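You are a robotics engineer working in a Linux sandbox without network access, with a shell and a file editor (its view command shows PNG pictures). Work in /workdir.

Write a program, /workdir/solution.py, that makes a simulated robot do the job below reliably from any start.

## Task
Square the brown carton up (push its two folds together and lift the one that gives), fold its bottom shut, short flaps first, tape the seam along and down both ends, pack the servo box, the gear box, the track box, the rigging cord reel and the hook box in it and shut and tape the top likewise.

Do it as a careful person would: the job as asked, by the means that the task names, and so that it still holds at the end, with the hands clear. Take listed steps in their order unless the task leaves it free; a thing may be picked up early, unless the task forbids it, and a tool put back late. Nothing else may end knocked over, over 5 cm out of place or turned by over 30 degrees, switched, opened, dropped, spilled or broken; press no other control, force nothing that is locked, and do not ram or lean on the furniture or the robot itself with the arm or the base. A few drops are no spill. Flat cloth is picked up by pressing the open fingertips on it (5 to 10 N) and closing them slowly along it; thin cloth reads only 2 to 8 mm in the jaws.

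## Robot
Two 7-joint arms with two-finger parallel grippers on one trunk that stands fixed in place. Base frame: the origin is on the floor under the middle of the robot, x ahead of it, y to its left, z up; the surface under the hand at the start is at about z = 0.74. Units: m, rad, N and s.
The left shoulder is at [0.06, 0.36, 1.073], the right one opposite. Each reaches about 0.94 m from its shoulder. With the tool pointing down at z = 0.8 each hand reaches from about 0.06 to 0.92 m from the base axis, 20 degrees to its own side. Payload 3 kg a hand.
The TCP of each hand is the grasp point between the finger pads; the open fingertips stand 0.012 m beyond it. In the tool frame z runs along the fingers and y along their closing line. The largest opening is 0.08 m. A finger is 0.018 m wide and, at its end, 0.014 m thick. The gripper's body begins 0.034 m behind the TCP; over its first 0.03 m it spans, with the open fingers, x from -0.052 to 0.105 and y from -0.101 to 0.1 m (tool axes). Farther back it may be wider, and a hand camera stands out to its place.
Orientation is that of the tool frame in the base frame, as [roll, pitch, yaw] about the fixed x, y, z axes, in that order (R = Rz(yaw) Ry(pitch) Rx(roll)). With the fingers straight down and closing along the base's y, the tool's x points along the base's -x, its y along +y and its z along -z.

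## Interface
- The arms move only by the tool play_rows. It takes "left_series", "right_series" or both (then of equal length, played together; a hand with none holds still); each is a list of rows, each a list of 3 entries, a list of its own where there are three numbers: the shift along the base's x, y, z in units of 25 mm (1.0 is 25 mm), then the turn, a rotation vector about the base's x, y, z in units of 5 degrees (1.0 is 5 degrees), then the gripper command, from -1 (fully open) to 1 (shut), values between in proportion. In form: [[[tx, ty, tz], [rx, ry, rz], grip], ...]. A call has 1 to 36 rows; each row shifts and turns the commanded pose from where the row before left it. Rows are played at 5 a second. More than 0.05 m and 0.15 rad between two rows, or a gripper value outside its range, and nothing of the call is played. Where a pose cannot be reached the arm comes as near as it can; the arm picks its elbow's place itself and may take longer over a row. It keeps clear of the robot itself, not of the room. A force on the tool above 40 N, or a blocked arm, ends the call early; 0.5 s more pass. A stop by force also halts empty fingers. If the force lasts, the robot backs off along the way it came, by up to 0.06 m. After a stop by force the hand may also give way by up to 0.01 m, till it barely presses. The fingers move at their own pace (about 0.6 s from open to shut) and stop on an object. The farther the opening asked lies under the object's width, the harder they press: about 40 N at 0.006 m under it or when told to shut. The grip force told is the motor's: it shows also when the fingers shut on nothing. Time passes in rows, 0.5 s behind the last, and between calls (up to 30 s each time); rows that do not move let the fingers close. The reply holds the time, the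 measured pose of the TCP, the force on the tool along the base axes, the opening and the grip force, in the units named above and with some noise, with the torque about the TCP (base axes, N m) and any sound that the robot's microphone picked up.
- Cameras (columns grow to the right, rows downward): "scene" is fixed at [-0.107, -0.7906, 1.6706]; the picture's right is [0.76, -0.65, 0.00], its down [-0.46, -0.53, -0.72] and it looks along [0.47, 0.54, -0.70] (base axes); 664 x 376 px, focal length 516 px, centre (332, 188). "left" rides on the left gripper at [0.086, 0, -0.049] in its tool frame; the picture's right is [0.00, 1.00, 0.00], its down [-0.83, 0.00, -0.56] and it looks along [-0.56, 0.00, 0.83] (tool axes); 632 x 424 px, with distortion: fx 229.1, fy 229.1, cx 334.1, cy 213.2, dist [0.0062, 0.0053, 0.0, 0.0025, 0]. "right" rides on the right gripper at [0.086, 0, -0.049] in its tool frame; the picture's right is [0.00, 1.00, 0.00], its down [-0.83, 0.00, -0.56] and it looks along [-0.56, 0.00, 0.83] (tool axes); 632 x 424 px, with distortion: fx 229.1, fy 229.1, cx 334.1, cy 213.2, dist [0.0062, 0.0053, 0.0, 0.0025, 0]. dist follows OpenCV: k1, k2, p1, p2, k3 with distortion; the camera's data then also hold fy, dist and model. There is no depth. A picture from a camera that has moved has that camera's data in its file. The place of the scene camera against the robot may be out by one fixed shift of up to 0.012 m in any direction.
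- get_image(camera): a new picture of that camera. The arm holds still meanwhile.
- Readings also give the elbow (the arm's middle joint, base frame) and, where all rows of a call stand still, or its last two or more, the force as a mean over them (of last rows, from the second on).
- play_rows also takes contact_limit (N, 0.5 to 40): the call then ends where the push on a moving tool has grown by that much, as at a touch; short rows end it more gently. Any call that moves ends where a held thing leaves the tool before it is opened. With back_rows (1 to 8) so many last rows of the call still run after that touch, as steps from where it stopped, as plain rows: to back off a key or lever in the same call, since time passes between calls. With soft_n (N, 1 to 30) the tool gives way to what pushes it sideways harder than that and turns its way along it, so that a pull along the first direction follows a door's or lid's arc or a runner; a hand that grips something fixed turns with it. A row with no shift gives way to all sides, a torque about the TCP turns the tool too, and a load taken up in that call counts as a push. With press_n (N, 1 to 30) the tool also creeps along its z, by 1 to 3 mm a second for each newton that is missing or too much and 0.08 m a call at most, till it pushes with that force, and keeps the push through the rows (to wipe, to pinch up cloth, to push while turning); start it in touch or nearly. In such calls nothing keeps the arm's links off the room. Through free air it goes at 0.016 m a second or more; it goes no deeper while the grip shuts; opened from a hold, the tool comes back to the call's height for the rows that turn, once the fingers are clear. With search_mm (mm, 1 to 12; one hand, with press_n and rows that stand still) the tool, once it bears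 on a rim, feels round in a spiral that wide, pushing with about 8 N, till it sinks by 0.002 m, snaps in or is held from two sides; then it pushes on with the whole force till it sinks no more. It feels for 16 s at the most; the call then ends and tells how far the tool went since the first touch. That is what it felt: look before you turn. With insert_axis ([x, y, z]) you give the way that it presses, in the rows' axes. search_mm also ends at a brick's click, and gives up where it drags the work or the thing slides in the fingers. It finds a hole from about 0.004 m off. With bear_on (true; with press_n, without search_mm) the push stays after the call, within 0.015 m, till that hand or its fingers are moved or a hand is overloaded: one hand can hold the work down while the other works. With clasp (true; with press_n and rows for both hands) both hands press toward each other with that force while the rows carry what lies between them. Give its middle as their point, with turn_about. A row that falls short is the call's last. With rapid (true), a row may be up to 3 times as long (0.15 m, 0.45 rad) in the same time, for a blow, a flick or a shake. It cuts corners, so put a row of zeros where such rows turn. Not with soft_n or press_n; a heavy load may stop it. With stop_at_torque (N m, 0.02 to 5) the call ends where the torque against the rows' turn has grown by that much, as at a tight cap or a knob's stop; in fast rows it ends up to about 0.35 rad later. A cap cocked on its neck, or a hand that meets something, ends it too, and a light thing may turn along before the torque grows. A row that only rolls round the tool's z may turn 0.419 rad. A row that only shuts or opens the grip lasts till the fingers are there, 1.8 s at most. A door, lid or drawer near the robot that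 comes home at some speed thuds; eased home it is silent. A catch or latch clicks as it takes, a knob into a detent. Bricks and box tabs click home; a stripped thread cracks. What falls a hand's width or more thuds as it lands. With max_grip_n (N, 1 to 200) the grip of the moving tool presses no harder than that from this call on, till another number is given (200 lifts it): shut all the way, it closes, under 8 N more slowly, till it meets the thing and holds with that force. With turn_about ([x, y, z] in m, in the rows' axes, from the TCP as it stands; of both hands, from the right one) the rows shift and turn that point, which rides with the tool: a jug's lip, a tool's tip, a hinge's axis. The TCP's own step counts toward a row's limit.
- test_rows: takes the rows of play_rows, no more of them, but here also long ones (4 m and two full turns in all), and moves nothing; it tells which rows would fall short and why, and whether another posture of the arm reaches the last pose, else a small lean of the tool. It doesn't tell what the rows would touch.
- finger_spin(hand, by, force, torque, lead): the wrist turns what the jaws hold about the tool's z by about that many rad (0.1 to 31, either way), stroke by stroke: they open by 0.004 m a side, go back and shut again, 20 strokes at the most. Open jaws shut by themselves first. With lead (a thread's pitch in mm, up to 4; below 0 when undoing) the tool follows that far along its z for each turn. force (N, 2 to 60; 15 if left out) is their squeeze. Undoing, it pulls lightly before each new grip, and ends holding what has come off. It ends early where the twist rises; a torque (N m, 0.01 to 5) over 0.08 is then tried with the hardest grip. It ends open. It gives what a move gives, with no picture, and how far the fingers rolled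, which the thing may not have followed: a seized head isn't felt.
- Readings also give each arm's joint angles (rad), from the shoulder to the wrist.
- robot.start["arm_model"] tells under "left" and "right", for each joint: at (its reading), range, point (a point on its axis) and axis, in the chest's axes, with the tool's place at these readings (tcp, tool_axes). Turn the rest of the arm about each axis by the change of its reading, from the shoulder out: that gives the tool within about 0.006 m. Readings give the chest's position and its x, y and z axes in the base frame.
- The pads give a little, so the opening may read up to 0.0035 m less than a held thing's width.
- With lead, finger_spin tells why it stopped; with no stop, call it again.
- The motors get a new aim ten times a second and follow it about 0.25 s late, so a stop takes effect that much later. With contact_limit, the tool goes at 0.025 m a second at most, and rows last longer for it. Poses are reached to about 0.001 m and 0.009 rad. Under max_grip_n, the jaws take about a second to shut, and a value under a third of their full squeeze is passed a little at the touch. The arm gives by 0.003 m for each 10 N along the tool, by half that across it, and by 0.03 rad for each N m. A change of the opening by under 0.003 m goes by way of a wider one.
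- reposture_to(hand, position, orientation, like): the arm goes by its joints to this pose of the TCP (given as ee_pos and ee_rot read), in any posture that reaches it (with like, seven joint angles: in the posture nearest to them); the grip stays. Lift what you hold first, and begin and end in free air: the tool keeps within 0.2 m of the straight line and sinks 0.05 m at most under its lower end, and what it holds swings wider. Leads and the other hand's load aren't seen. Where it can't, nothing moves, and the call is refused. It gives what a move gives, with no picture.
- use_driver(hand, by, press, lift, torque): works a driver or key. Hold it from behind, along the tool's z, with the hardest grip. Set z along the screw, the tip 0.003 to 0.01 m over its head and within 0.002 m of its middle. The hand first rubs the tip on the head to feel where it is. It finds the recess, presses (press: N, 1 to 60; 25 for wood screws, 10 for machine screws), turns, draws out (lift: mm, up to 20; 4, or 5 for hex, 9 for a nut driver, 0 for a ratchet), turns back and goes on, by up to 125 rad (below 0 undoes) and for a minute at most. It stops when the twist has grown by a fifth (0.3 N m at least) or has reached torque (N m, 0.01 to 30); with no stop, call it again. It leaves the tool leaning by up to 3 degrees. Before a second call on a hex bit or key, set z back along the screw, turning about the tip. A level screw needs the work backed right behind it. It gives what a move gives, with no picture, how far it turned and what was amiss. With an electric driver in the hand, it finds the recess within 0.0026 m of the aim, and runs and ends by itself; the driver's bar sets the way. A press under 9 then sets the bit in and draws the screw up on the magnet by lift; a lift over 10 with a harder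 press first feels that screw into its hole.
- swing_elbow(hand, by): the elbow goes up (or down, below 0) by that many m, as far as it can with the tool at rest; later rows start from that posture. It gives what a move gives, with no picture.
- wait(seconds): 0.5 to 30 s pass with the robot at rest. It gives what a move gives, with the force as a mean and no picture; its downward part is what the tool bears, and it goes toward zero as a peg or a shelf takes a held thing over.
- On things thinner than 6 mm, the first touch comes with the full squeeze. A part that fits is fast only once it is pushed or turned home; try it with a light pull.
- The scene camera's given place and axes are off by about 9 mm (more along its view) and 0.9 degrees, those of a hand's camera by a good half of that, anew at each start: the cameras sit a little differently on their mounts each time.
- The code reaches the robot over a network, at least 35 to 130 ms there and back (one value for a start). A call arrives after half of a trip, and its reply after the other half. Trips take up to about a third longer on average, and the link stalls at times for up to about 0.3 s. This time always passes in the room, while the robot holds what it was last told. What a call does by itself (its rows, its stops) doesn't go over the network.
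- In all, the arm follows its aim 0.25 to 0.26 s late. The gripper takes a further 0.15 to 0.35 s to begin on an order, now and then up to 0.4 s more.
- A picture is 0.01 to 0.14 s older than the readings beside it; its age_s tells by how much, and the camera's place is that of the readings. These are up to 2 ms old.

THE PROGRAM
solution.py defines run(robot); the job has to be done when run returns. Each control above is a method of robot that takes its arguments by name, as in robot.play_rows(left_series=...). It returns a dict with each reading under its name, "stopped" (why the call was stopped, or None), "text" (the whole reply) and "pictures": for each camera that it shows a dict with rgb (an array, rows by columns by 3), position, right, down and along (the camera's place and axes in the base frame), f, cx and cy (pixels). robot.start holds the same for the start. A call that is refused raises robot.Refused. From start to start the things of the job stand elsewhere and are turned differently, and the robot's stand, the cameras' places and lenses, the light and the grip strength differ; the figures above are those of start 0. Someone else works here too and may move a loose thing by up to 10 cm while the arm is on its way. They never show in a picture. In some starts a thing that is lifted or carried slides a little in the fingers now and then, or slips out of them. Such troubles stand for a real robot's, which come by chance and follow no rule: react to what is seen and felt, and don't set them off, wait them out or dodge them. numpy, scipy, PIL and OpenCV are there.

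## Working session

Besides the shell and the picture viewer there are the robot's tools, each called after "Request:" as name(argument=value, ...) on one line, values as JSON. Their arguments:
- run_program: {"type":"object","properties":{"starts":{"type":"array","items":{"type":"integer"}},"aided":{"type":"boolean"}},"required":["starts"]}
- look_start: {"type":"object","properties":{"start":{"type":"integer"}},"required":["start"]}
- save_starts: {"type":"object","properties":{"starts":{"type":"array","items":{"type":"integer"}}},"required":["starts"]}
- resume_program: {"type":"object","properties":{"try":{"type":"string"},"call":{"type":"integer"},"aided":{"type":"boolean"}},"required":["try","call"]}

Start 0 reads:
time: 0.0
left_ee_pos: [0.4588, 0.2524, 0.9955]
left_ee_rot: [-3.141, 0.0, -3.141]
left_force: [0.2, 0.7, -0.7]
left_wrist_torque: [0.01, -0.01, 0.0]
left_opening: 0.08
left_finger_force: 0.0
left_joint angles: [0.148, -0.302, 0.115, 2.608, 0.047, 0.836, 0.229]
left_elbow: [0.0441, 0.3534, 1.4012]
right_ee_pos: [0.4875, -0.2303, 1.0396]
right_ee_rot: [-3.141, 0.0, 3.141]
right_force: [0.1, 0.2, -0.7]
right_wrist_torque: [-0.02, 0.02, 0.01]
right_opening: 0.0799
right_finger_force: 0.1
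right_joint angles: [0.126, -0.269, 0.162, 2.447, 0.052, 0.96, 0.253]
right_elbow: [0.0526, -0.3464, 1.3993]
chest position: [0.0001, -0.0001, 1.0732]
chest axes: [[1.0, 0.0, 0.0], [0.0, 1.0, 0.0], [0.0, 0.0, 1.0]]
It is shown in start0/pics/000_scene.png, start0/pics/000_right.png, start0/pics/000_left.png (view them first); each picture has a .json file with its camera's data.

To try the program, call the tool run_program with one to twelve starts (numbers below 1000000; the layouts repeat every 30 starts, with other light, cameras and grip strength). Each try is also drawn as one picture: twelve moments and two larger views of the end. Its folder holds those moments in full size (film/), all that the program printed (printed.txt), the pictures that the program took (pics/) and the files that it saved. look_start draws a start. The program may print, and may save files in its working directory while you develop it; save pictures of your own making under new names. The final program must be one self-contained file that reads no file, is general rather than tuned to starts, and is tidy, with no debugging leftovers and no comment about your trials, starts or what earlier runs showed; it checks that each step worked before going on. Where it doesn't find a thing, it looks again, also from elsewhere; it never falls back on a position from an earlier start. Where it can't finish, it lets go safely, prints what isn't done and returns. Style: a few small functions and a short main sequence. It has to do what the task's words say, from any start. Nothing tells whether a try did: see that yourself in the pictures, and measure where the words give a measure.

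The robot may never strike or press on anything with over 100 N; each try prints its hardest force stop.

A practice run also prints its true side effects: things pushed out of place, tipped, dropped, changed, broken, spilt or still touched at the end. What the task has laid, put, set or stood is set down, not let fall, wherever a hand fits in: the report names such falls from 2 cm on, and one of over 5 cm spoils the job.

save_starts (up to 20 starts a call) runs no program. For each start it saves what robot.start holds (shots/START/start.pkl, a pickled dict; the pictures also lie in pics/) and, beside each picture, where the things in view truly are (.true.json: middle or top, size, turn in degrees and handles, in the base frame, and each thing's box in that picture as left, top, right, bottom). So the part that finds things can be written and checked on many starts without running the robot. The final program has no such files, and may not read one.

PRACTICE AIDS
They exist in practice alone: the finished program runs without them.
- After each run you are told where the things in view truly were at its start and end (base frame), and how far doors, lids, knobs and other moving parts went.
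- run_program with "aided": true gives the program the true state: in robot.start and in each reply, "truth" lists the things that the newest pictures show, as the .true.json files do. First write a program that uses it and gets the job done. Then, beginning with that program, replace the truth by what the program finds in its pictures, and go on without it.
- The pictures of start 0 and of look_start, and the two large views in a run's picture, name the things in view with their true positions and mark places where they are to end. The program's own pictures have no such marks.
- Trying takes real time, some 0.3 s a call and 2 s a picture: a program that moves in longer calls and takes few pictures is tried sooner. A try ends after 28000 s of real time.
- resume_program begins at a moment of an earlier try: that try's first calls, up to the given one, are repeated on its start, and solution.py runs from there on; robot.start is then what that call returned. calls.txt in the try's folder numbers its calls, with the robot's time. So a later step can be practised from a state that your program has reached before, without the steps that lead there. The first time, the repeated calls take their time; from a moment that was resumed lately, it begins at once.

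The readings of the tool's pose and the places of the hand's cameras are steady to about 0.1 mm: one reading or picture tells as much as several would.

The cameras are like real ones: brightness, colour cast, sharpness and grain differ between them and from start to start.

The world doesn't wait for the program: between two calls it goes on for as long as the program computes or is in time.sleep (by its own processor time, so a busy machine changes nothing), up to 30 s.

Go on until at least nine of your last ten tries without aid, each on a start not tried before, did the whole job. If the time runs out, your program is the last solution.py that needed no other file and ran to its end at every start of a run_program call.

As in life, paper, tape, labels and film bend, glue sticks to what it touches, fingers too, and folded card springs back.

```bash
cd /workdir; ls -laR . | head -50; cat start0/pics/*.json; nproc; free -g; python3 -V
```

```text
.:
total 16
drwxr-xr-x  4 agent agent 4096 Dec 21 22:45 .
drwxr-xr-x 22 root  root  4096 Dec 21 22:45 ..
drwxr-xr-x  2 agent agent 4096 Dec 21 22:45 pics
drwxr-xr-x  3 agent agent 4096 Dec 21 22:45 start0

./pics:
total 8
drwxr-xr-x 2 agent agent 4096 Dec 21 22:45 .
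drwxr-xr-x 4 agent agent 4096 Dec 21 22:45 ..

./start0:
total 12
drwxr-xr-x 3 agent agent 4096 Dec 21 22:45 .
drwxr-xr-x 4 agent agent 4096 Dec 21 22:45 ..
drwxr-xr-x 2 agent agent 4096 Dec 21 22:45 pics

./start0/pics:
total 1104
drwxr-xr-x 2 agent agent   4096 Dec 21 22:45 .
drwxr-xr-x 3 agent agent   4096 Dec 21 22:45 ..
-rw-r--r-- 1 agent agent    269 Jan  1  1970 000_left.json
-rw-r--r-- 1 agent agent 358696 Jan  1  1970 000_left.png
-rw-r--r-- 1 agent agent    269 Jan  1  1970 000_right.json
-rw-r--r-- 1 agent agent 363319 Jan  1  1970 000_right.png
-rw-r--r-- 1 agent agent    199 Jan  1  1970 000_scene.json
-rw-r--r-- 1 agent agent 385021 Jan  1  1970 000_scene.png
{"position": [0.3723, 0.2519, 1.0444], "right": [0.0004, 1.0, -0.001], "down": [0.8272, 0.0003, 0.5619], "along": [0.5619, -0.0011, -0.8272], "f": 229.1, "cx": 334.1, "cy": 213.2, "fy": 229.1, "dist": [0.0062, 0.0053, 0.0, 0.0025, 0], "model": "radial", "age_s": 0.025}{"position": [0.4012, -0.2302, 1.0878], "right": [0.0006, 1.0, -0.0008], "down": [0.8271, -0.0, 0.5621], "along": [0.5621, -0.0009, -0.8271], "f": 229.1, "cx": 334.1, "cy": 213.2, "fy": 229.1, "dist": [0.0062, 0.0053, 0.0, 0.0025, 0], "model": "radial", "age_s": 0.031}{"position": [-0.107, -0.7906, 1.6706], "right": [0.7559, -0.6547, 0.0], "down": [-0.4551, -0.5255, -0.7188], "along": [0.4706, 0.5433, -0.6952], "f": 516.5, "cx": 332.0, "cy": 188.0, "age_s": 0.094}2
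               total        used        free      shared  buff/cache   available
Mem:               3           0           3           0           0           3
Swap:              0           0           0
Python 3.13.15
```

View /workdir/start0/pics/000_scene.png

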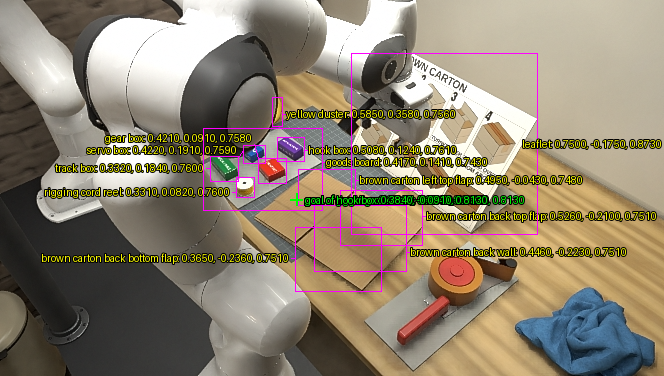

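View /workdir/start0/pics/000_right.png

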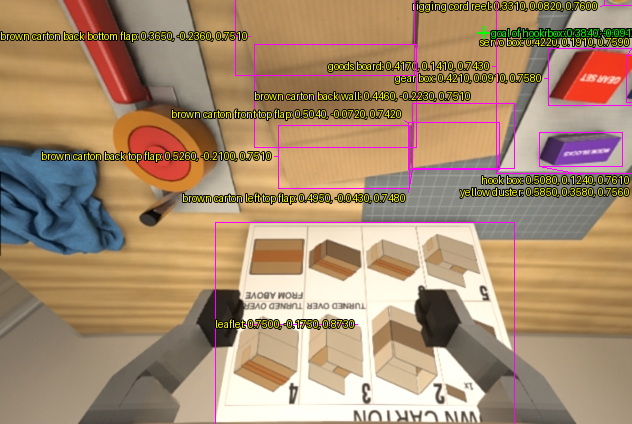

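View /workdir/start0/pics/000_left.png

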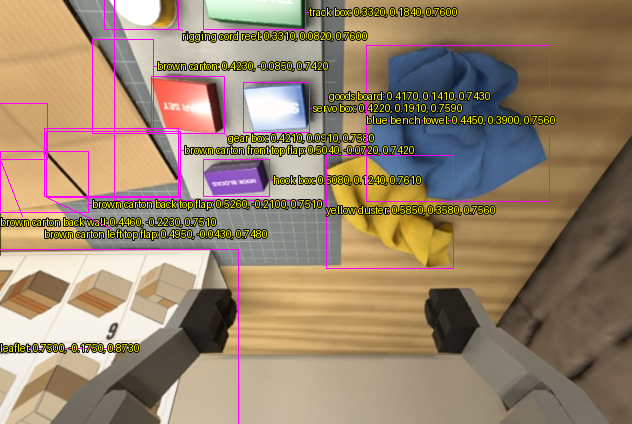

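Request:
save_starts(starts=[0,1,2,3,4,5,6,7,8,9,10,11,12,13,14,15,16,17,18,19])

```text
shots/0: start.pkl, pics/000_scene.true.json, pics/000_right.true.json, pics/000_left.true.json
shots/1: start.pkl, pics/000_scene.true.json, pics/000_right.true.json, pics/000_left.true.json
shots/2: start.pkl, pics/000_scene.true.json, pics/000_right.true.json, pics/000_left.true.json
shots/3: start.pkl, pics/000_scene.true.json, pics/000_right.true.json, pics/000_left.true.json
shots/4: start.pkl, pics/000_scene.true.json, pics/000_right.true.json, pics/000_left.true.json
shots/5: start.pkl, pics/000_scene.true.json, pics/000_right.true.json, pics/000_left.true.json
shots/6: start.pkl, pics/000_scene.true.json, pics/000_right.true.json, pics/000_left.true.json
shots/7: start.pkl, pics/000_scene.true.json, pics/000_right.true.json, pics/000_left.true.json
shots/8: start.pkl, pics/000_scene.true.json, pics/000_right.true.json, pics/000_left.true.json
shots/9: start.pkl, pics/000_scene.true.json, pics/000_right.true.json, pics/000_left.true.json
shots/10: start.pkl, pics/000_scene.true.json, pics/000_right.true.json, pics/000_left.true.json
shots/11: start.pkl, pics/000_scene.true.json, pics/000_right.true.json, pics/000_left.true.json
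shots/12: start.pkl, pics/000_scene.true.json, pics/000_right.true.json, pics/000_left.true.json
shots/13: start.pkl, pics/000_scene.true.json, pics/000_right.true.json, pics/000_left.true.json
shots/14: start.pkl, pics/000_scene.true.json, pics/000_right.true.json, pics/000_left.true.json
shots/15: start.pkl, pics/000_scene.true.json, pics/000_right.true.json, pics/000_left.true.json
shots/16: start.pkl, pics/000_scene.true.json, pics/000_right.true.json, pics/000_left.true.json
shots/17: start.pkl, pics/000_scene.true.json, pics/000_right.true.json, pics/000_left.true.json
shots/18: start.pkl, pics/000_scene.true.json, pics/000_right.true.json, pics/000_left.true.json
shots/19: start.pkl, pics/000_scene.true.json, pics/000_right.true.json, pics/000_left.true.json
```

```bash
cd /workdir; ls shots/0 shots/0/pics; for f in shots/0/pics/*.true.json; do echo $f; python3 -c "
import json,sys
d=json.load(open('$f'))
print(type(d))
for x in (d if isinstance(d,list) else d.items()): print(x)
"; done; python3 -c "
import pickle
d=pickle.load(open('shots/0/start.pkl','rb'))
for k,v in d.items():
    if k=='pictures':
        for c,p in v.items(): print(c,{a:(b if a!='rgb' else b.shape) for a,b in p.items()})
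    else: print(k,v)
"; pip list 2>/dev/null
```

```text
shots/0:
pics
start.pkl

shots/0/pics:
000_left.json
000_left.png
000_left.true.json
000_right.json
000_right.png
000_right.true.json
000_scene.json
000_scene.png
000_scene.true.json
shots/0/pics/000_left.true.json
<class 'dict'>
('time_s', 0.0)
('things', [{'name': 'brown carton', 'centre': [0.423, -0.085, 0.742], 'size': [0.2, 0.091, 0.004], 'yaw': -81.0, 'tilt': 0, 'foot_top_z': [0.74, 0.743], 'box': [92, 39, 153, 133]}, {'name': 'servo box', 'centre': [0.422, 0.191, 0.759], 'size': [0.062, 0.044, 0.026], 'yaw': -87.0, 'tilt': 0, 'foot_top_z': [0.746, 0.772], 'box': [243, 82, 309, 132]}, {'name': 'brown carton inside', 'top': [0.384, -0.091, 0.813], 'size': [0.188, 0.128], 'yaw': -81.0}, {'name': 'gear box', 'centre': [0.421, 0.091, 0.758], 'size': [0.056, 0.05, 0.024], 'yaw': -96.0, 'tilt': 0, 'foot_top_z': [0.746, 0.77], 'box': [151, 76, 224, 133]}, {'name': 'track box', 'centre': [0.332, 0.184, 0.76], 'size': [0.084, 0.036, 0.028], 'yaw': -94.0, 'tilt': 0, 'foot_top_z': [0.746, 0.774], 'box': [203, -7, 305, 29]}, {'name': 'rigging cord reel', 'centre': [0.331, 0.082, 0.76], 'size': [0.044, 0.044, 0.028], 'yaw': 89.0, 'tilt': 0, 'foot_top_z': [0.746, 0.774], 'box': [104, -10, 178, 29]}, {'name': 'hook box', 'centre': [0.508, 0.124, 0.761], 'size': [0.07, 0.034, 0.03], 'yaw': -85.0, 'tilt': 0, 'foot_top_z': [0.746, 0.776], 'box': [203, 159, 269, 196]}, {'name': 'blue bench towel', 'centre': [0.445, 0.39, 0.756], 'corners': [[0.369, 0.348, 0.757], [0.478, 0.295, 0.765], [0.556, 0.426, 0.743], [0.494, 0.541, 0.741]], 'top_z': 0.792, 'box': [366, 45, 549, 201]}, {'name': 'goods board', 'centre': [0.417, 0.141, 0.743], 'size': [0.2, 0.27, 0.006], 'yaw': -91.0, 'tilt': 0, 'foot_top_z': [0.74, 0.746], 'box': [114, -9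, 325, 200]}, {'name': 'yellow duster', 'centre': [0.585, 0.358, 0.756], 'corners': [[0.486, 0.293, 0.744], [0.499, 0.245, 0.757], [0.677, 0.455, 0.758], [0.616, 0.446, 0.741]], 'top_z': 0.788, 'box': [326, 155, 453, 268]}, {'name': 'brown carton back wall', 'centre': [0.446, -0.223, 0.751], 'moves': 'turns', 'axis': [-0.99, -0.16, 0.0], 'pivot': [0.462, -0.322, 0.749], 'now': 178.0, 'shut_open': [90.0, 0.0], 'box': [-2, 103, 47, 159]}, {'name': 'brown carton back top flap', 'centre': [0.526, -0.21, 0.751], 'handles': [[0.553, -0.206, 0.751]], 'moves': 'turns', 'axis': [-0.16, 0.99, 0.0], 'pivot': [0.491, -0.216, 0.751], 'now': 0.0, 'shut_open': [90.0, 0.0], 'box': [0, 151, 88, 212]}, {'name': 'brown carton back bottom flap', 'centre': [0.365, -0.236, 0.751], 'handles': [[0.344, -0.272, 0.751]], 'moves': 'turns', 'axis': [0.16, -0.99, 0.0], 'pivot': [0.401, -0.23, 0.751], 'now': 0.0, 'shut_open': [90.0, 0.0]}, {'name': 'brown carton front top flap', 'centre': [0.504, -0.072, 0.742], 'handles': [[0.531, -0.068, 0.742]], 'moves': 'turns', 'axis': [0.16, -0.99, 0.0], 'pivot': [0.469, -0.078, 0.742], 'now': 0.0, 'shut_open': [90.0, 0.0], 'box': [46, 131, 180, 197]}, {'name': 'leaflet', 'centre': [0.75, -0.175, 0.873], 'size': [0.42, 0.193, 0.265], 'yaw': -90.0, 'tilt': 0, 'foot_top_z': [0.74, 1.005], 'box': [-9, 249, 238, 443]}, {'name': 'brown carton left top flap', 'centre': [0.495, -0.043, 0.748], 'handles': [[0.522, -0.038, 0.748]], 'moves': 'turns', 'axis': [-0.16, 0.99, -0.03], 'pivot': [0.46, -0.048, 0.748], 'now': 0.0, 'shut_open': [90.0, 0.0], 'box': [44, 128, 178, 196]}])
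shots/0/pics/000_right.true.json
<class 'dict'>
('time_s', 0.0)
('things', [{'name': 'brown carton', 'centre': [0.423, -0.085, 0.742], 'size': [0.2, 0.091, 0.004], 'yaw': -81.0, 'tilt': 0, 'foot_top_z': [0.74, 0.743]}, {'name': 'servo box', 'centre': [0.422, 0.191, 0.759], 'size': [0.062, 0.044, 0.026], 'yaw': -87.0, 'tilt': 0, 'foot_top_z': [0.746, 0.772], 'box': [626, 55, 679, 102]}, {'name': 'brown carton inside', 'top': [0.384, -0.091, 0.813], 'size': [0.188, 0.128], 'yaw': -81.0}, {'name': 'gear box', 'centre': [0.421, 0.091, 0.758], 'size': [0.056, 0.05, 0.024], 'yaw': -96.0, 'tilt': 0, 'foot_top_z': [0.746, 0.77], 'box': [548, 48, 642, 105]}, {'name': 'track box', 'centre': [0.332, 0.184, 0.76], 'size': [0.084, 0.036, 0.028], 'yaw': -94.0, 'tilt': 0, 'foot_top_z': [0.746, 0.774]}, {'name': 'rigging cord reel', 'centre': [0.331, 0.082, 0.76], 'size': [0.044, 0.044, 0.028], 'yaw': 89.0, 'tilt': 0, 'foot_top_z': [0.746, 0.774], 'box': [604, -19, 676, 5]}, {'name': 'hook box', 'centre': [0.508, 0.124, 0.761], 'size': [0.07, 0.034, 0.03], 'yaw': -85.0, 'tilt': 0, 'foot_top_z': [0.746, 0.776], 'box': [539, 132, 622, 166]}, {'name': 'blue bench towel', 'centre': [0.445, 0.39, 0.756], 'corners': [[0.369, 0.348, 0.757], [0.478, 0.295, 0.765], [0.556, 0.426, 0.743], [0.494, 0.541, 0.741]], 'top_z': 0.792}, {'name': 'goods board', 'centre': [0.417, 0.141, 0.743], 'size': [0.2, 0.27, 0.006], 'yaw': -91.0, 'tilt': 0, 'foot_top_z': [0.74, 0.746], 'box': [496, -20, 685, 173]}, {'name': 'yellow duster', 'centre': [0.585, 0.358, 0.756], 'corners': [[0.486, 0.293, 0.744], [0.499, 0.245, 0.757], [0.677, 0.455, 0.758], [0.616, 0.446, 0.741]], 'top_z': 0.788, 'box': [636, 134, 676, 220]}, {'name': 'brown carton back wall', 'centre': [0.446, -0.223, 0.751], 'moves': 'turns', 'axis': [-0.99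, -0.16, 0.0], 'pivot': [0.462, -0.322, 0.749], 'now': 178.0, 'shut_open': [90.0, 0.0], 'box': [254, 44, 416, 147]}, {'name': 'brown carton back top flap', 'centre': [0.526, -0.21, 0.751], 'handles': [[0.553, -0.206, 0.751]], 'moves': 'turns', 'axis': [-0.16, 0.99, 0.0], 'pivot': [0.491, -0.216, 0.751], 'now': 0.0, 'shut_open': [90.0, 0.0], 'box': [278, 125, 409, 188]}, {'name': 'brown carton back bottom flap', 'centre': [0.365, -0.236, 0.751], 'handles': [[0.344, -0.272, 0.751]], 'moves': 'turns', 'axis': [0.16, -0.99, 0.0], 'pivot': [0.401, -0.23, 0.751], 'now': 0.0, 'shut_open': [90.0, 0.0], 'box': [235, -7, 414, 75]}, {'name': 'brown carton front top flap', 'centre': [0.504, -0.072, 0.742], 'handles': [[0.531, -0.068, 0.742]], 'moves': 'turns', 'axis': [0.16, -0.99, 0.0], 'pivot': [0.469, -0.078, 0.742], 'now': 0.0, 'shut_open': [90.0, 0.0], 'box': [408, 122, 499, 169]}, {'name': 'leaflet', 'centre': [0.75, -0.175, 0.873], 'size': [0.42, 0.193, 0.265], 'yaw': -90.0, 'tilt': 0, 'foot_top_z': [0.74, 1.005], 'box': [215, 222, 514, 425]}, {'name': 'brown carton left top flap', 'centre': [0.495, -0.043, 0.748], 'handles': [[0.522, -0.038, 0.748]], 'moves': 'turns', 'axis': [-0.16, 0.99, -0.03], 'pivot': [0.46, -0.048, 0.748], 'now': 0.0, 'shut_open': [90.0, 0.0], 'box': [412, 103, 514, 168]}])
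shots/0/pics/000_scene.true.json
<class 'dict'>
('time_s', 0.0)
('things', [{'name': 'brown carton', 'centre': [0.423, -0.085, 0.742], 'size': [0.2, 0.091, 0.004], 'yaw': -81.0, 'tilt': 0, 'foot_top_z': [0.74, 0.743]}, {'name': 'servo box', 'centre': [0.422, 0.191, 0.759], 'size': [0.062, 0.044, 0.026], 'yaw': -87.0, 'tilt': 0, 'foot_top_z': [0.746, 0.772], 'box': [243, 145, 265, 163]}, {'name': 'brown carton inside', 'top': [0.384, -0.091, 0.813], 'size': [0.188, 0.128], 'yaw': -81.0}, {'name': 'gear box', 'centre': [0.421, 0.091, 0.758], 'size': [0.056, 0.05, 0.024], 'yaw': -96.0, 'tilt': 0, 'foot_top_z': [0.746, 0.77], 'box': [258, 158, 286, 183]}, {'name': 'track box', 'centre': [0.332, 0.184, 0.76], 'size': [0.084, 0.036, 0.028], 'yaw': -94.0, 'tilt': 0, 'foot_top_z': [0.746, 0.774], 'box': [210, 156, 238, 181]}, {'name': 'rigging cord reel', 'centre': [0.331, 0.082, 0.76], 'size': [0.044, 0.044, 0.028], 'yaw': 89.0, 'tilt': 0, 'foot_top_z': [0.746, 0.774], 'box': [236, 177, 254, 197]}, {'name': 'hook box', 'centre': [0.508, 0.124, 0.761], 'size': [0.07, 0.034, 0.03], 'yaw': -85.0, 'tilt': 0, 'foot_top_z': [0.746, 0.776], 'box': [277, 137, 304, 161]}, {'name': 'blue bench towel', 'centre': [0.445, 0.39, 0.756], 'corners': [[0.369, 0.348, 0.757], [0.478, 0.295, 0.765], [0.556, 0.426, 0.743], [0.494, 0.541, 0.741]], 'top_z': 0.792}, {'name': 'goods board', 'centre': [0.417, 0.141, 0.743], 'size': [0.2, 0.27, 0.006], 'yaw': -91.0, 'tilt': 0, 'foot_top_z': [0.74, 0.746], 'box': [203, 128, 322, 210]}, {'name': 'yellow duster', 'centre': [0.585, 0.358, 0.756], 'corners': [[0.486, 0.293, 0.744], [0.499, 0.245, 0.757], [0.677, 0.455, 0.758], [0.616, 0.446, 0.741]], 'top_z': 0.788, 'box': [272, 97, 282, 126]}, {'name': 'brown carton back wall', 'centre': [0.446, -0.223, 0.751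], 'moves': 'turns', 'axis': [-0.99, -0.16, 0.0], 'pivot': [0.462, -0.322, 0.749], 'now': 178.0, 'shut_open': [90.0, 0.0], 'box': [314, 205, 406, 271]}, {'name': 'brown carton back top flap', 'centre': [0.526, -0.21, 0.751], 'handles': [[0.553, -0.206, 0.751]], 'moves': 'turns', 'axis': [-0.16, 0.99, 0.0], 'pivot': [0.491, -0.216, 0.751], 'now': 0.0, 'shut_open': [90.0, 0.0], 'box': [340, 190, 422, 245]}, {'name': 'brown carton back bottom flap', 'centre': [0.365, -0.236, 0.751], 'handles': [[0.344, -0.272, 0.751]], 'moves': 'turns', 'axis': [0.16, -0.99, 0.0], 'pivot': [0.401, -0.23, 0.751], 'now': 0.0, 'shut_open': [90.0, 0.0], 'box': [295, 227, 381, 291]}, {'name': 'brown carton front top flap', 'centre': [0.504, -0.072, 0.742], 'handles': [[0.531, -0.068, 0.742]], 'moves': 'turns', 'axis': [0.16, -0.99, 0.0], 'pivot': [0.469, -0.078, 0.742], 'now': 0.0, 'shut_open': [90.0, 0.0]}, {'name': 'leaflet', 'centre': [0.75, -0.175, 0.873], 'size': [0.42, 0.193, 0.265], 'yaw': -90.0, 'tilt': 0, 'foot_top_z': [0.74, 1.005], 'box': [351, 53, 537, 234]}, {'name': 'brown carton left top flap', 'centre': [0.495, -0.043, 0.748], 'handles': [[0.522, -0.038, 0.748]], 'moves': 'turns', 'axis': [-0.16, 0.99, -0.03], 'pivot': [0.46, -0.048, 0.748], 'now': 0.0, 'shut_open': [90.0, 0.0], 'box': [298, 169, 355, 205]}])
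stopped None
text time: 0.0
left_ee_pos: [0.4588, 0.2524, 0.9955]
left_ee_rot: [-3.141, 0.0, -3.141]
left_force: [0.2, 0.7, -0.7]
left_wrist_torque: [0.01, -0.01, 0.0]
left_opening: 0.08
left_finger_force: 0.0
left_joint angles: [0.148, -0.302, 0.115, 2.608, 0.047, 0.836, 0.229]
left_elbow: [0.0441, 0.3534, 1.4012]
right_ee_pos: [0.4875, -0.2303, 1.0396]
right_ee_rot: [-3.141, 0.0, 3.141]
right_force: [0.1, 0.2, -0.7]
right_wrist_torque: [-0.02, 0.02, 0.01]
right_opening: 0.0799
right_finger_force: 0.1
right_joint angles: [0.126, -0.269, 0.162, 2.447, 0.052, 0.96, 0.253]
right_elbow: [0.0526, -0.3464, 1.3993]
chest position: [0.0001, -0.0001, 1.0732]
chest axes: [[1.0, 0.0, 0.0], [0.0, 1.0, 0.0], [0.0, 0.0, 1.0]]
time 0.0
left_ee_pos [0.4588, 0.2524, 0.9955]
left_ee_rot [-3.141, 0.0, -3.141]
left_force [0.2, 0.7, -0.7]
left_wrist_torque [0.01, -0.01, 0.0]
left_opening 0.08
left_finger_force 0.0
left_joint angles [0.148, -0.302, 0.115, 2.608, 0.047, 0.836, 0.229]
left_elbow [0.0441, 0.3534, 1.4012]
right_ee_pos [0.4875, -0.2303, 1.0396]
right_ee_rot [-3.141, 0.0, 3.141]
right_force [0.1, 0.2, -0.7]
right_wrist_torque [-0.02, 0.02, 0.01]
right_opening 0.0799
right_finger_force 0.1
right_joint angles [0.126, -0.269, 0.162, 2.447, 0.052, 0.96, 0.253]
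right_elbow [0.0526, -0.3464, 1.3993]
chest position [0.0001, -0.0001, 1.0732]
chest axes [[1.0, 0.0, 0.0], [0.0, 1.0, 0.0], [0.0, 0.0, 1.0]]
scene {'position': array([-0.107 , -0.7906,  1.6706]), 'right': array([ 0.7559, -0.6547,  0.    ]), 'down': array([-0.4551, -0.5255, -0.7188]), 'along': array([ 0.4706,  0.5433, -0.6952]), 'f': 516.5, 'cx': 332.0, 'cy': 188.0, 'age_s': 0.094, 'rgb': (376, 664, 3)}
right {'position': array([ 0.4012, -0.2302,  1.0878]), 'right': array([ 6.e-04,  1.e+00, -8.e-04]), 'down': array([ 0.8271, -0.    ,  0.5621]), 'along': array([ 0.5621, -0.0009, -0.8271]), 'f': 229.1, 'cx': 334.1, 'cy': 213.2, 'fy': 229.1, 'dist': array([0.0062, 0.0053, 0.    , 0.0025, 0.    ]), 'model': 'radial', 'age_s': 0.031, 'rgb': (424, 632, 3)}
left {'position': array([0.3723, 0.2519, 1.0444]), 'right': array([ 4.e-04,  1.e+00, -1.e-03]), 'down': array([8.272e-01, 3.000e-04, 5.619e-01]), 'along': array([ 0.5619, -0.0011, -0.8272]), 'f': 229.1, 'cx': 334.1, 'cy': 213.2, 'fy': 229.1, 'dist': array([0.0062, 0.0053, 0.    , 0.0025, 0.    ]), 'model': 'radial', 'age_s': 0.025, 'rgb': (424, 632, 3)}
arm_model {'left': {'at': [0.14905, -0.30281, 0.11606, 2.6077, 0.0466, 0.83531, 0.22864], 'range': [[-2.86234, 2.86234], [-1.72788, 1.72788], [-2.86234, 2.86234], [0.10472, 3.03687], [-2.86234, 2.86234], [-0.57596, 3.12414], [-3.64774, 2.07694]], 'point': [[0.06, 0.36, 0.0], [0.06, 0.36, 0.0], [-0.0332, 0.374, 0.3016], [0.0428, 0.3529, 0.3261], [0.3731, 0.2722, 0.1295], [0.3731, 0.2722, 0.1295], [0.4588, 0.2522, 0.0225]], 'axis': [[0.0, 0.0, -1.0], [0.1484, 0.9889, 0.0], [0.2949, -0.0443, -0.9545], [0.2567, 0.9659, 0.0345], [-0.7222, 0.168, 0.671], [0.2265, 0.974, 0.0], [0.0, 0.0, 1.0]], 'slides': [False, False, False, False, False, False, False], 'tcp': [0.4588, 0.2522, -0.0775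], 'tool_axes': [[-1.0, -0.0001, 0.0], [-0.0001, 1.0, 0.0], [0.0, 0.0, -1.0]]}, 'right': {'at': [0.12619, -0.26826, 0.16301, 2.44695, 0.05253, 0.96011, 0.25342], 'range': [[-2.86234, 2.86234], [-1.72788, 1.72788], [-2.86234, 2.86234], [0.10472, 3.03687], [-2.86234, 2.86234], [-0.57596, 3.12414], [-3.64774, 2.07694]], 'point': [[0.06, -0.36, 0.0], [0.06, -0.36, 0.0], [-0.0231, -0.3705, 0.3047], [0.0531, -0.3474, 0.3263], [0.4023, -0.2525, 0.1736], [0.4023, -0.2525, 0.1736], [0.4875, -0.2304, 0.0666]], 'axis': [[0.0, 0.0, 1.0], [-0.1258, 0.9921, 0.0], [-0.2629, -0.0333, 0.9642], [-0.2795, 0.9592, -0.043], [0.7931, 0.2054, -0.5734], [-0.2506, 0.9681, 0.0], [0.0001, 0.0, -1.0]], 'slides': [False, False, False, False, False, False, False], 'tcp': [0.4875, -0.2304, -0.0334], 'tool_axes': [[-1.0, 0.0001, -0.0001], [0.0001, 1.0, 0.0], [0.0001, 0.0, -1.0]]}}
```

Request:
save_starts(starts=[20,21,22,23,24,25,26,27,28,29])

```text
shots/20: start.pkl, pics/000_scene.true.json, pics/000_right.true.json, pics/000_left.true.json
shots/21: start.pkl, pics/000_scene.true.json, pics/000_right.true.json, pics/000_left.true.json
shots/22: start.pkl, pics/000_scene.true.json, pics/000_right.true.json, pics/000_left.true.json
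shots/23: start.pkl, pics/000_scene.true.json, pics/000_right.true.json, pics/000_left.true.json
shots/24: start.pkl, pics/000_scene.true.json, pics/000_right.true.json, pics/000_left.true.json
shots/25: start.pkl, pics/000_scene.true.json, pics/000_right.true.json, pics/000_left.true.json
shots/26: start.pkl, pics/000_scene.true.json, pics/000_right.true.json, pics/000_left.true.json
shots/27: start.pkl, pics/000_scene.true.json, pics/000_right.true.json, pics/000_left.true.json
shots/28: start.pkl, pics/000_scene.true.json, pics/000_right.true.json, pics/000_left.true.json
shots/29: start.pkl, pics/000_scene.true.json, pics/000_right.true.json, pics/000_left.true.json
```

```bash
cd /workdir; cat > /tmp/tab.py <<'E'
import json,glob
for s in range(30):
    th={}
    for f in glob.glob(f'shots/{s}/pics/*.true.json'):
        for t in json.load(open(f))['things']: th[t['name']]=t
    c=th.get('brown carton'); i=th.get('brown carton inside'); w=th.get('brown carton back wall',{})
    print(s,'carton',c and (c['centre'],c['size'],c['yaw']),'in',i and (i['top'],i['size']),'bw',w.get('pivot'),w.get('now'))
    print('    ',[(n,t['centre'][:2],t.get('size'),t.get('yaw')) for n,t in th.items() if 'carton' not in n and ('box' in n or 'reel' in n)])
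    print('    ',[(n,t['centre'][:2],t.get('yaw')) for n,t in th.items() if 'carton' not in n and not('box' in n or 'reel' in n)])
E
python3 /tmp/tab.py; python3 -c "import scipy,cv2,numpy,PIL;print(scipy.__version__,cv2.__version__,numpy.__version__)"; python3 -c "import mujoco" ; python3 -c "import matplotlib"
```

```text
0 carton ([0.423, -0.085, 0.742], [0.2, 0.091, 0.004], -81.0) in ([0.384, -0.091, 0.813], [0.188, 0.128]) bw [0.462, -0.322, 0.749] 178.0
     [('servo box', [0.422, 0.191], [0.062, 0.044, 0.026], -87.0), ('gear box', [0.421, 0.091], [0.056, 0.05, 0.024], -96.0), ('track box', [0.332, 0.184], [0.084, 0.036, 0.028], -94.0), ('rigging cord reel', [0.331, 0.082], [0.044, 0.044, 0.028], 89.0), ('hook box', [0.508, 0.124], [0.07, 0.034, 0.03], -85.0)]
     [('blue bench towel', [0.445, 0.39], None), ('goods board', [0.417, 0.141], -91.0), ('yellow duster', [0.585, 0.358], None), ('leaflet', [0.75, -0.175], -90.0)]
1 carton ([0.423, -0.077, 0.742], [0.2, 0.091, 0.004], -89.0) in ([0.384, -0.078, 0.813], [0.188, 0.128]) bw [0.426, -0.317, 0.749] 178.0
     [('servo box', [0.457, 0.195], [0.062, 0.044, 0.026], -87.0), ('gear box', [0.456, 0.095], [0.056, 0.05, 0.024], -96.0), ('track box', [0.367, 0.188], [0.084, 0.036, 0.028], -94.0), ('rigging cord reel', [0.366, 0.086], [0.044, 0.044, 0.028], 89.0), ('hook box', [0.544, 0.129], [0.07, 0.034, 0.03], -85.0)]
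     [('leaflet', [0.746, -0.184], -88.0), ('goods board', [0.452, 0.145], -91.0), ('yellow duster', [0.585, 0.358], None), ('blue bench towel', [0.445, 0.39], None)]
2 carton ([0.425, -0.094, 0.742], [0.2, 0.091, 0.004], -88.0) in ([0.385, -0.095, 0.813], [0.188, 0.128]) bw [0.433, -0.334, 0.749] 178.0
     [('servo box', [0.437, 0.184], [0.062, 0.044, 0.026], -86.0), ('gear box', [0.436, 0.084], [0.056, 0.05, 0.024], -95.0), ('track box', [0.347, 0.176], [0.084, 0.036, 0.028], -93.0), ('rigging cord reel', [0.346, 0.074], [0.044, 0.044, 0.028], 90.0), ('hook box', [0.524, 0.118], [0.07, 0.034, 0.03], -84.0)]
     []
3 carton ([0.478, -0.088, 0.742], [0.2, 0.091, 0.004], -89.0) in ([0.438, -0.088, 0.813], [0.188, 0.128]) bw [0.48, -0.328, 0.749] 178.0
     [('servo box', [0.428, 0.194], [0.062, 0.044, 0.026], -87.0), ('gear box', [0.427, 0.094], [0.056, 0.05, 0.024], -96.0), ('track box', [0.338, 0.187], [0.084, 0.036, 0.028], -94.0), ('rigging cord reel', [0.337, 0.085], [0.044, 0.044, 0.028], 89.0), ('hook box', [0.514, 0.128], [0.07, 0.034, 0.03], -85.0)]
     [('yellow duster', [0.585, 0.359], None), ('blue bench towel', [0.445, 0.39], None), ('goods board', [0.422, 0.144], -91.0)]
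4 carton ([0.472, -0.142, 0.742], [0.2, 0.091, 0.004], -93.0) in ([0.432, -0.14, 0.813], [0.188, 0.128]) bw [0.458, -0.382, 0.749] 178.0
     [('servo box', [0.47, 0.137], [0.062, 0.044, 0.026], -83.0), ('gear box', [0.475, 0.037], [0.056, 0.05, 0.024], -92.0), ('track box', [0.381, 0.124], [0.084, 0.036, 0.028], -90.0), ('rigging cord reel', [0.386, 0.022], [0.044, 0.044, 0.028], 93.0), ('hook box', [0.56, 0.076], [0.07, 0.034, 0.03], -81.0)]
     [('yellow duster', [0.635, 0.309], None), ('leaflet', [0.788, -0.23], -90.0), ('red tape gun', [0.508, -0.496], -1.0), ('goods board', [0.468, 0.086], -87.0), ('blue bench towel', [0.495, 0.34], None)]
5 carton ([0.489, -0.187, 0.742], [0.2, 0.091, 0.004], -94.0) in ([0.45, -0.184, 0.813], [0.188, 0.128]) bw [0.474, -0.426, 0.749] 178.0
     [('servo box', [0.434, 0.093], [0.062, 0.044, 0.026], -87.0), ('gear box', [0.431, -0.007], [0.056, 0.05, 0.024], -96.0), ('track box', [0.343, 0.086], [0.084, 0.036, 0.028], -94.0), ('rigging cord reel', [0.341, -0.016], [0.044, 0.044, 0.028], 89.0), ('hook box', [0.519, 0.026], [0.07, 0.034, 0.03], -85.0)]
     [('goods board', [0.427, 0.043], -91.0), ('leaflet', [0.75, -0.275], -90.0), ('yellow duster', [0.585, 0.258], None), ('blue bench towel', [0.445, 0.29], None)]
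6 carton ([0.483, -0.19, 0.742], [0.2, 0.091, 0.004], -94.0) in ([0.443, -0.187, 0.813], [0.188, 0.128]) bw [0.466, -0.43, 0.749] 178.0
     [('servo box', [0.497, 0.086], [0.062, 0.044, 0.026], -88.0), ('gear box', [0.493, -0.014], [0.056, 0.05, 0.024], -97.0), ('track box', [0.406, 0.081], [0.084, 0.036, 0.028], -95.0), ('rigging cord reel', [0.403, -0.021], [0.044, 0.044, 0.028], 88.0), ('hook box', [0.581, 0.018], [0.07, 0.034, 0.03], -86.0)]
     [('goods board', [0.49, 0.036], -92.0), ('red tape gun', [0.498, -0.539], 7.0), ('blue bench towel', [0.495, 0.29], None)]
7 carton ([0.483, -0.188, 0.742], [0.2, 0.091, 0.004], -91.0) in ([0.443, -0.187, 0.813], [0.188, 0.128]) bw [0.481, -0.428, 0.749] 178.0
     [('servo box', [0.518, 0.085], [0.062, 0.044, 0.026], -87.0), ('gear box', [0.517, -0.015], [0.056, 0.05, 0.024], -96.0), ('track box', [0.428, 0.078], [0.084, 0.036, 0.028], -94.0), ('rigging cord reel', [0.427, -0.024], [0.044, 0.044, 0.028], 89.0), ('hook box', [0.604, 0.019], [0.07, 0.034, 0.03], -85.0)]
     []
8 carton ([0.479, -0.094, 0.742], [0.2, 0.091, 0.004], -104.0) in ([0.441, -0.085, 0.813], [0.188, 0.128]) bw [0.421, -0.327, 0.749] 178.0
     [('servo box', [0.455, 0.195], [0.062, 0.044, 0.026], -86.0), ('gear box', [0.455, 0.095], [0.056, 0.05, 0.024], -95.0), ('track box', [0.365, 0.187], [0.084, 0.036, 0.028], -93.0), ('rigging cord reel', [0.365, 0.085], [0.044, 0.044, 0.028], 90.0), ('hook box', [0.542, 0.13], [0.07, 0.034, 0.03], -84.0)]
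     []
9 carton ([0.436, -0.179, 0.742], [0.2, 0.091, 0.004], -100.0) in ([0.397, -0.172, 0.813], [0.188, 0.128]) bw [0.394, -0.415, 0.749] 178.0
     [('servo box', [0.455, 0.095], [0.062, 0.044, 0.026], -86.0), ('gear box', [0.455, -0.005], [0.056, 0.05, 0.024], -95.0), ('track box', [0.365, 0.087], [0.084, 0.036, 0.028], -93.0), ('rigging cord reel', [0.365, -0.015], [0.044, 0.044, 0.028], 90.0), ('hook box', [0.542, 0.03], [0.07, 0.034, 0.03], -84.0)]
     [('leaflet', [0.75, -0.275], -90.0), ('goods board', [0.45, 0.045], -90.0), ('yellow duster', [0.585, 0.259], None), ('blue bench towel', [0.445, 0.29], None)]
10 carton ([0.525, -0.137, 0.742], [0.2, 0.091, 0.004], -97.0) in ([0.486, -0.132, 0.813], [0.188, 0.128]) bw [0.497, -0.375, 0.749] 178.0
     [('servo box', [0.555, 0.145], [0.062, 0.044, 0.026], -86.0), ('gear box', [0.555, 0.045], [0.056, 0.05, 0.024], -95.0), ('track box', [0.465, 0.137], [0.084, 0.036, 0.028], -93.0), ('rigging cord reel', [0.465, 0.035], [0.044, 0.044, 0.028], 90.0), ('hook box', [0.642, 0.08], [0.07, 0.034, 0.03], -84.0)]
     [('goods board', [0.55, 0.095], -90.0), ('yellow duster', [0.685, 0.308], None), ('blue bench towel', [0.545, 0.34], None)]
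11 carton ([0.505, -0.143, 0.742], [0.2, 0.091, 0.004], -93.0) in ([0.465, -0.141, 0.813], [0.188, 0.128]) bw [0.493, -0.383, 0.749] 178.0
     [('servo box', [0.455, 0.145], [0.062, 0.044, 0.026], -86.0), ('gear box', [0.455, 0.045], [0.056, 0.05, 0.024], -95.0), ('track box', [0.365, 0.137], [0.084, 0.036, 0.028], -93.0), ('rigging cord reel', [0.365, 0.035], [0.044, 0.044, 0.028], 90.0), ('hook box', [0.542, 0.08], [0.07, 0.034, 0.03], -84.0)]
     [('goods board', [0.45, 0.095], -90.0), ('blue bench towel', [0.445, 0.34], None), ('leaflet', [0.754, -0.221], -86.0), ('yellow duster', [0.585, 0.308], None), ('red tape gun', [0.461, -0.491], 1.0)]
12 carton ([0.604, -0.191, 0.742], [0.2, 0.091, 0.004], -99.0) in ([0.565, -0.185, 0.813], [0.188, 0.128]) bw [0.564, -0.428, 0.749] 178.0
     [('servo box', [0.605, 0.095], [0.062, 0.044, 0.026], -86.0), ('gear box', [0.605, -0.005], [0.056, 0.05, 0.024], -95.0), ('track box', [0.515, 0.087], [0.084, 0.036, 0.028], -93.0), ('rigging cord reel', [0.515, -0.015], [0.044, 0.044, 0.028], 90.0), ('hook box', [0.692, 0.03], [0.07, 0.034, 0.03], -84.0)]
     [('blue bench towel', [0.595, 0.29], None), ('yellow duster', [0.735, 0.259], None), ('goods board', [0.6, 0.045], -90.0)]
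13 carton ([0.494, -0.091, 0.742], [0.2, 0.091, 0.004], -84.0) in ([0.455, -0.095, 0.813], [0.188, 0.128]) bw [0.518, -0.33, 0.749] 178.0
     [('servo box', [0.518, 0.186], [0.062, 0.044, 0.026], -88.0), ('gear box', [0.515, 0.086], [0.056, 0.05, 0.024], -97.0), ('track box', [0.428, 0.181], [0.084, 0.036, 0.028], -95.0), ('rigging cord reel', [0.425, 0.079], [0.044, 0.044, 0.028], 88.0), ('hook box', [0.603, 0.119], [0.07, 0.034, 0.03], -86.0)]
     [('blue bench towel', [0.495, 0.39], None), ('goods board', [0.512, 0.137], -92.0), ('leaflet', [0.8, -0.175], -90.0)]
14 carton ([0.56, -0.19, 0.742], [0.2, 0.091, 0.004], -74.0) in ([0.522, -0.201, 0.813], [0.188, 0.128]) bw [0.627, -0.42, 0.749] 178.0
     [('servo box', [0.549, 0.09], [0.062, 0.044, 0.026], -83.0), ('gear box', [0.554, -0.01], [0.056, 0.05, 0.024], -92.0), ('track box', [0.46, 0.078], [0.084, 0.036, 0.028], -90.0), ('rigging cord reel', [0.464, -0.024], [0.044, 0.044, 0.028], 93.0), ('hook box', [0.639, 0.029], [0.07, 0.034, 0.03], -81.0)]
     [('red tape gun', [0.569, -0.548], 0.0)]
15 carton ([0.431, -0.084, 0.742], [0.2, 0.091, 0.004], -84.0) in ([0.392, -0.088, 0.813], [0.188, 0.128]) bw [0.455, -0.323, 0.749] 178.0
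     [('servo box', [0.437, 0.191], [0.062, 0.044, 0.026], -84.0), ('gear box', [0.44, 0.092], [0.056, 0.05, 0.024], -93.0), ('track box', [0.347, 0.18], [0.084, 0.036, 0.028], -91.0), ('rigging cord reel', [0.351, 0.078], [0.044, 0.044, 0.028], 92.0), ('hook box', [0.526, 0.13], [0.07, 0.034, 0.03], -82.0)]
     [('leaflet', [0.75, -0.175], -90.0), ('goods board', [0.434, 0.141], -88.0), ('blue bench towel', [0.445, 0.39], None), ('yellow duster', [0.585, 0.358], None)]
16 carton ([0.512, -0.082, 0.742], [0.2, 0.091, 0.004], -88.0) in ([0.472, -0.083, 0.813], [0.188, 0.128]) bw [0.519, -0.321, 0.749] 178.0
     [('servo box', [0.505, 0.195], [0.062, 0.044, 0.026], -86.0), ('gear box', [0.505, 0.095], [0.056, 0.05, 0.024], -95.0), ('track box', [0.415, 0.187], [0.084, 0.036, 0.028], -93.0), ('rigging cord reel', [0.415, 0.085], [0.044, 0.044, 0.028], 90.0), ('hook box', [0.592, 0.13], [0.07, 0.034, 0.03], -84.0)]
     [('red tape gun', [0.517, -0.479], 2.0)]
17 carton ([0.555, -0.091, 0.742], [0.2, 0.091, 0.004], -93.0) in ([0.515, -0.089, 0.813], [0.188, 0.128]) bw [0.544, -0.331, 0.749] 178.0
     [('servo box', [0.544, 0.184], [0.062, 0.044, 0.026], -85.0), ('gear box', [0.546, 0.084], [0.056, 0.05, 0.024], -94.0), ('track box', [0.455, 0.175], [0.084, 0.036, 0.028], -92.0), ('rigging cord reel', [0.456, 0.073], [0.044, 0.044, 0.028], 91.0), ('hook box', [0.633, 0.121], [0.07, 0.034, 0.03], -83.0)]
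     [('yellow duster', [0.685, 0.358], None), ('red tape gun', [0.552, -0.459], -12.0), ('blue bench towel', [0.545, 0.39], None)]
18 carton ([0.541, -0.181, 0.742], [0.2, 0.091, 0.004], -78.0) in ([0.503, -0.189, 0.813], [0.188, 0.128]) bw [0.591, -0.416, 0.749] 178.0
     [('servo box', [0.555, 0.095], [0.062, 0.044, 0.026], -86.0), ('gear box', [0.555, -0.005], [0.056, 0.05, 0.024], -95.0), ('track box', [0.465, 0.087], [0.084, 0.036, 0.028], -93.0), ('rigging cord reel', [0.465, -0.015], [0.044, 0.044, 0.028], 90.0), ('hook box', [0.642, 0.03], [0.07, 0.034, 0.03], -84.0)]
     [('blue bench towel', [0.545, 0.29], None), ('goods board', [0.55, 0.045], -90.0)]
19 carton ([0.497, -0.191, 0.742], [0.2, 0.091, 0.004], -91.0) in ([0.458, -0.191, 0.813], [0.188, 0.128]) bw [0.494, -0.431, 0.749] 178.0
     [('servo box', [0.486, 0.086], [0.062, 0.044, 0.026], -84.0), ('gear box', [0.489, -0.014], [0.056, 0.05, 0.024], -93.0), ('track box', [0.396, 0.075], [0.084, 0.036, 0.028], -91.0), ('rigging cord reel', [0.399, -0.027], [0.044, 0.044, 0.028], 92.0), ('hook box', [0.575, 0.023], [0.07, 0.034, 0.03], -82.0)]
     [('goods board', [0.482, 0.036], -88.0), ('blue bench towel', [0.495, 0.29], None), ('yellow duster', [0.635, 0.259], None)]
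20 carton ([0.61, -0.191, 0.742], [0.2, 0.091, 0.004], -88.0) in ([0.57, -0.192, 0.813], [0.188, 0.128]) bw [0.616, -0.431, 0.749] 178.0
     [('servo box', [0.602, 0.088], [0.062, 0.044, 0.026], -83.0), ('gear box', [0.607, -0.012], [0.056, 0.05, 0.024], -92.0), ('track box', [0.513, 0.075], [0.084, 0.036, 0.028], -90.0), ('rigging cord reel', [0.518, -0.026], [0.044, 0.044, 0.028], 93.0), ('hook box', [0.692, 0.028], [0.07, 0.034, 0.03], -81.0)]
     []
21 carton ([0.503, -0.135, 0.742], [0.2, 0.091, 0.004], -100.0) in ([0.464, -0.127, 0.813], [0.188, 0.128]) bw [0.459, -0.37, 0.749] 178.0
     [('servo box', [0.522, 0.145], [0.062, 0.044, 0.026], -87.0), ('gear box', [0.52, 0.045], [0.056, 0.05, 0.024], -96.0), ('track box', [0.432, 0.138], [0.084, 0.036, 0.028], -94.0), ('rigging cord reel', [0.43, 0.036], [0.044, 0.044, 0.028], 89.0), ('hook box', [0.608, 0.078], [0.07, 0.034, 0.03], -85.0)]
     []
22 carton ([0.585, -0.138, 0.742], [0.2, 0.091, 0.004], -68.0) in ([0.548, -0.153, 0.813], [0.188, 0.128]) bw [0.675, -0.361, 0.749] 178.0
     [('servo box', [0.605, 0.145], [0.062, 0.044, 0.026], -86.0), ('gear box', [0.605, 0.045], [0.056, 0.05, 0.024], -95.0), ('track box', [0.515, 0.137], [0.084, 0.036, 0.028], -93.0), ('rigging cord reel', [0.515, 0.035], [0.044, 0.044, 0.028], 90.0), ('hook box', [0.692, 0.08], [0.07, 0.034, 0.03], -84.0)]
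     [('blue bench towel', [0.595, 0.34], None), ('yellow duster', [0.735, 0.309], None)]
23 carton ([0.464, -0.142, 0.742], [0.2, 0.091, 0.004], -78.0) in ([0.425, -0.15, 0.813], [0.188, 0.128]) bw [0.515, -0.376, 0.749] 178.0
     [('servo box', [0.432, 0.137], [0.062, 0.044, 0.026], -85.0), ('gear box', [0.435, 0.037], [0.056, 0.05, 0.024], -94.0), ('track box', [0.343, 0.127], [0.084, 0.036, 0.028], -92.0), ('rigging cord reel', [0.345, 0.025], [0.044, 0.044, 0.028], 91.0), ('hook box', [0.521, 0.074], [0.07, 0.034, 0.03], -83.0)]
     [('goods board', [0.428, 0.087], -89.0), ('blue bench towel', [0.445, 0.34], None), ('yellow duster', [0.585, 0.309], None)]
24 carton ([0.506, -0.093, 0.742], [0.2, 0.091, 0.004], -104.0) in ([0.468, -0.083, 0.813], [0.188, 0.128]) bw [0.447, -0.326, 0.749] 178.0
     [('servo box', [0.452, 0.184], [0.062, 0.044, 0.026], -87.0), ('gear box', [0.451, 0.084], [0.056, 0.05, 0.024], -96.0), ('track box', [0.362, 0.178], [0.084, 0.036, 0.028], -94.0), ('rigging cord reel', [0.361, 0.076], [0.044, 0.044, 0.028], 89.0), ('hook box', [0.539, 0.118], [0.07, 0.034, 0.03], -85.0)]
     [('yellow duster', [0.585, 0.359], None), ('blue bench towel', [0.445, 0.39], None), ('leaflet', [0.75, -0.175], -90.0)]
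25 carton ([0.573, -0.188, 0.742], [0.2, 0.091, 0.004], -84.0) in ([0.533, -0.193, 0.813], [0.188, 0.128]) bw [0.599, -0.427, 0.749] 178.0
     [('servo box', [0.571, 0.084], [0.062, 0.044, 0.026], -86.0), ('gear box', [0.571, -0.016], [0.056, 0.05, 0.024], -95.0), ('track box', [0.481, 0.076], [0.084, 0.036, 0.028], -93.0), ('rigging cord reel', [0.481, -0.026], [0.044, 0.044, 0.028], 90.0), ('hook box', [0.658, 0.019], [0.07, 0.034, 0.03], -84.0)]
     [('goods board', [0.566, 0.034], -90.0)]
26 carton ([0.517, -0.042, 0.742], [0.2, 0.091, 0.004], -75.0) in ([0.479, -0.052, 0.813], [0.188, 0.128]) bw [0.58, -0.274, 0.749] 178.0
     [('servo box', [0.483, 0.248], [0.062, 0.044, 0.026], -86.0), ('gear box', [0.483, 0.148], [0.056, 0.05, 0.024], -95.0), ('track box', [0.393, 0.239], [0.084, 0.036, 0.028], -93.0), ('rigging cord reel', [0.393, 0.137], [0.044, 0.044, 0.028], 90.0), ('hook box', [0.57, 0.183], [0.07, 0.034, 0.03], -84.0)]
     [('goods board', [0.478, 0.198], -90.0)]
27 carton ([0.481, -0.143, 0.742], [0.2, 0.091, 0.004], -102.0) in ([0.443, -0.134, 0.813], [0.188, 0.128]) bw [0.431, -0.377, 0.749] 178.0
     [('servo box', [0.517, 0.138], [0.062, 0.044, 0.026], -89.0), ('gear box', [0.513, 0.038], [0.056, 0.05, 0.024], -98.0), ('track box', [0.427, 0.134], [0.084, 0.036, 0.028], -96.0), ('rigging cord reel', [0.422, 0.032], [0.044, 0.044, 0.028], 87.0), ('hook box', [0.601, 0.069], [0.07, 0.034, 0.03], -87.0)]
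     [('goods board', [0.51, 0.088], -93.0), ('leaflet', [0.8, -0.225], -90.0), ('blue bench towel', [0.495, 0.34], None), ('yellow duster', [0.635, 0.308], None)]
28 carton ([0.488, -0.033, 0.742], [0.2, 0.091, 0.004], -106.0) in ([0.45, -0.022, 0.813], [0.188, 0.128]) bw [0.42, -0.263, 0.749] 178.0
     [('servo box', [0.455, 0.245], [0.062, 0.044, 0.026], -86.0), ('gear box', [0.455, 0.145], [0.056, 0.05, 0.024], -95.0), ('track box', [0.365, 0.237], [0.084, 0.036, 0.028], -93.0), ('rigging cord reel', [0.365, 0.135], [0.044, 0.044, 0.028], 90.0), ('hook box', [0.542, 0.18], [0.07, 0.034, 0.03], -84.0)]
     [('yellow duster', [0.585, 0.409], None), ('blue bench towel', [0.445, 0.44], None), ('leaflet', [0.751, -0.137], -88.0), ('goods board', [0.45, 0.195], -90.0)]
29 carton None in ([0.39, -0.085, 0.813], [0.188, 0.128]) bw [0.43, -0.325, 0.749] 178.0
     [('servo box', [0.446, 0.184], [0.062, 0.044, 0.026], -88.0), ('gear box', [0.443, 0.084], [0.056, 0.05, 0.024], -97.0), ('track box', [0.356, 0.179], [0.084, 0.036, 0.028], -95.0), ('rigging cord reel', [0.353, 0.077], [0.044, 0.044, 0.028], 88.0), ('hook box', [0.531, 0.117], [0.07, 0.034, 0.03], -86.0)]
     [('yellow duster', [0.585, 0.359], None), ('leaflet', [0.75, -0.175], -90.0), ('blue bench towel', [0.445, 0.39], None), ('goods board', [0.44, 0.135], -92.0)]
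1.16.1 4.12.0 2.3.5Traceback (most recent call last):
  File "<string>", line 1, in <module>
    import matplotlib
ModuleNotFoundError: No module named 'matplotlib'
```

```bash
cd /workdir; mkdir -p v; python3 -c "
import pickle,numpy as np,cv2
ims=[pickle.load(open(f'shots/{s}/start.pkl','rb'))['pictures']['scene']['rgb'] for s in range(12)]
m=np.vstack([np.hstack(ims[i:i+3]) for i in range(0,12,3)])
cv2.imwrite('v/m.png',m[:,:,::-1])
"
```

```text
(no output)
```

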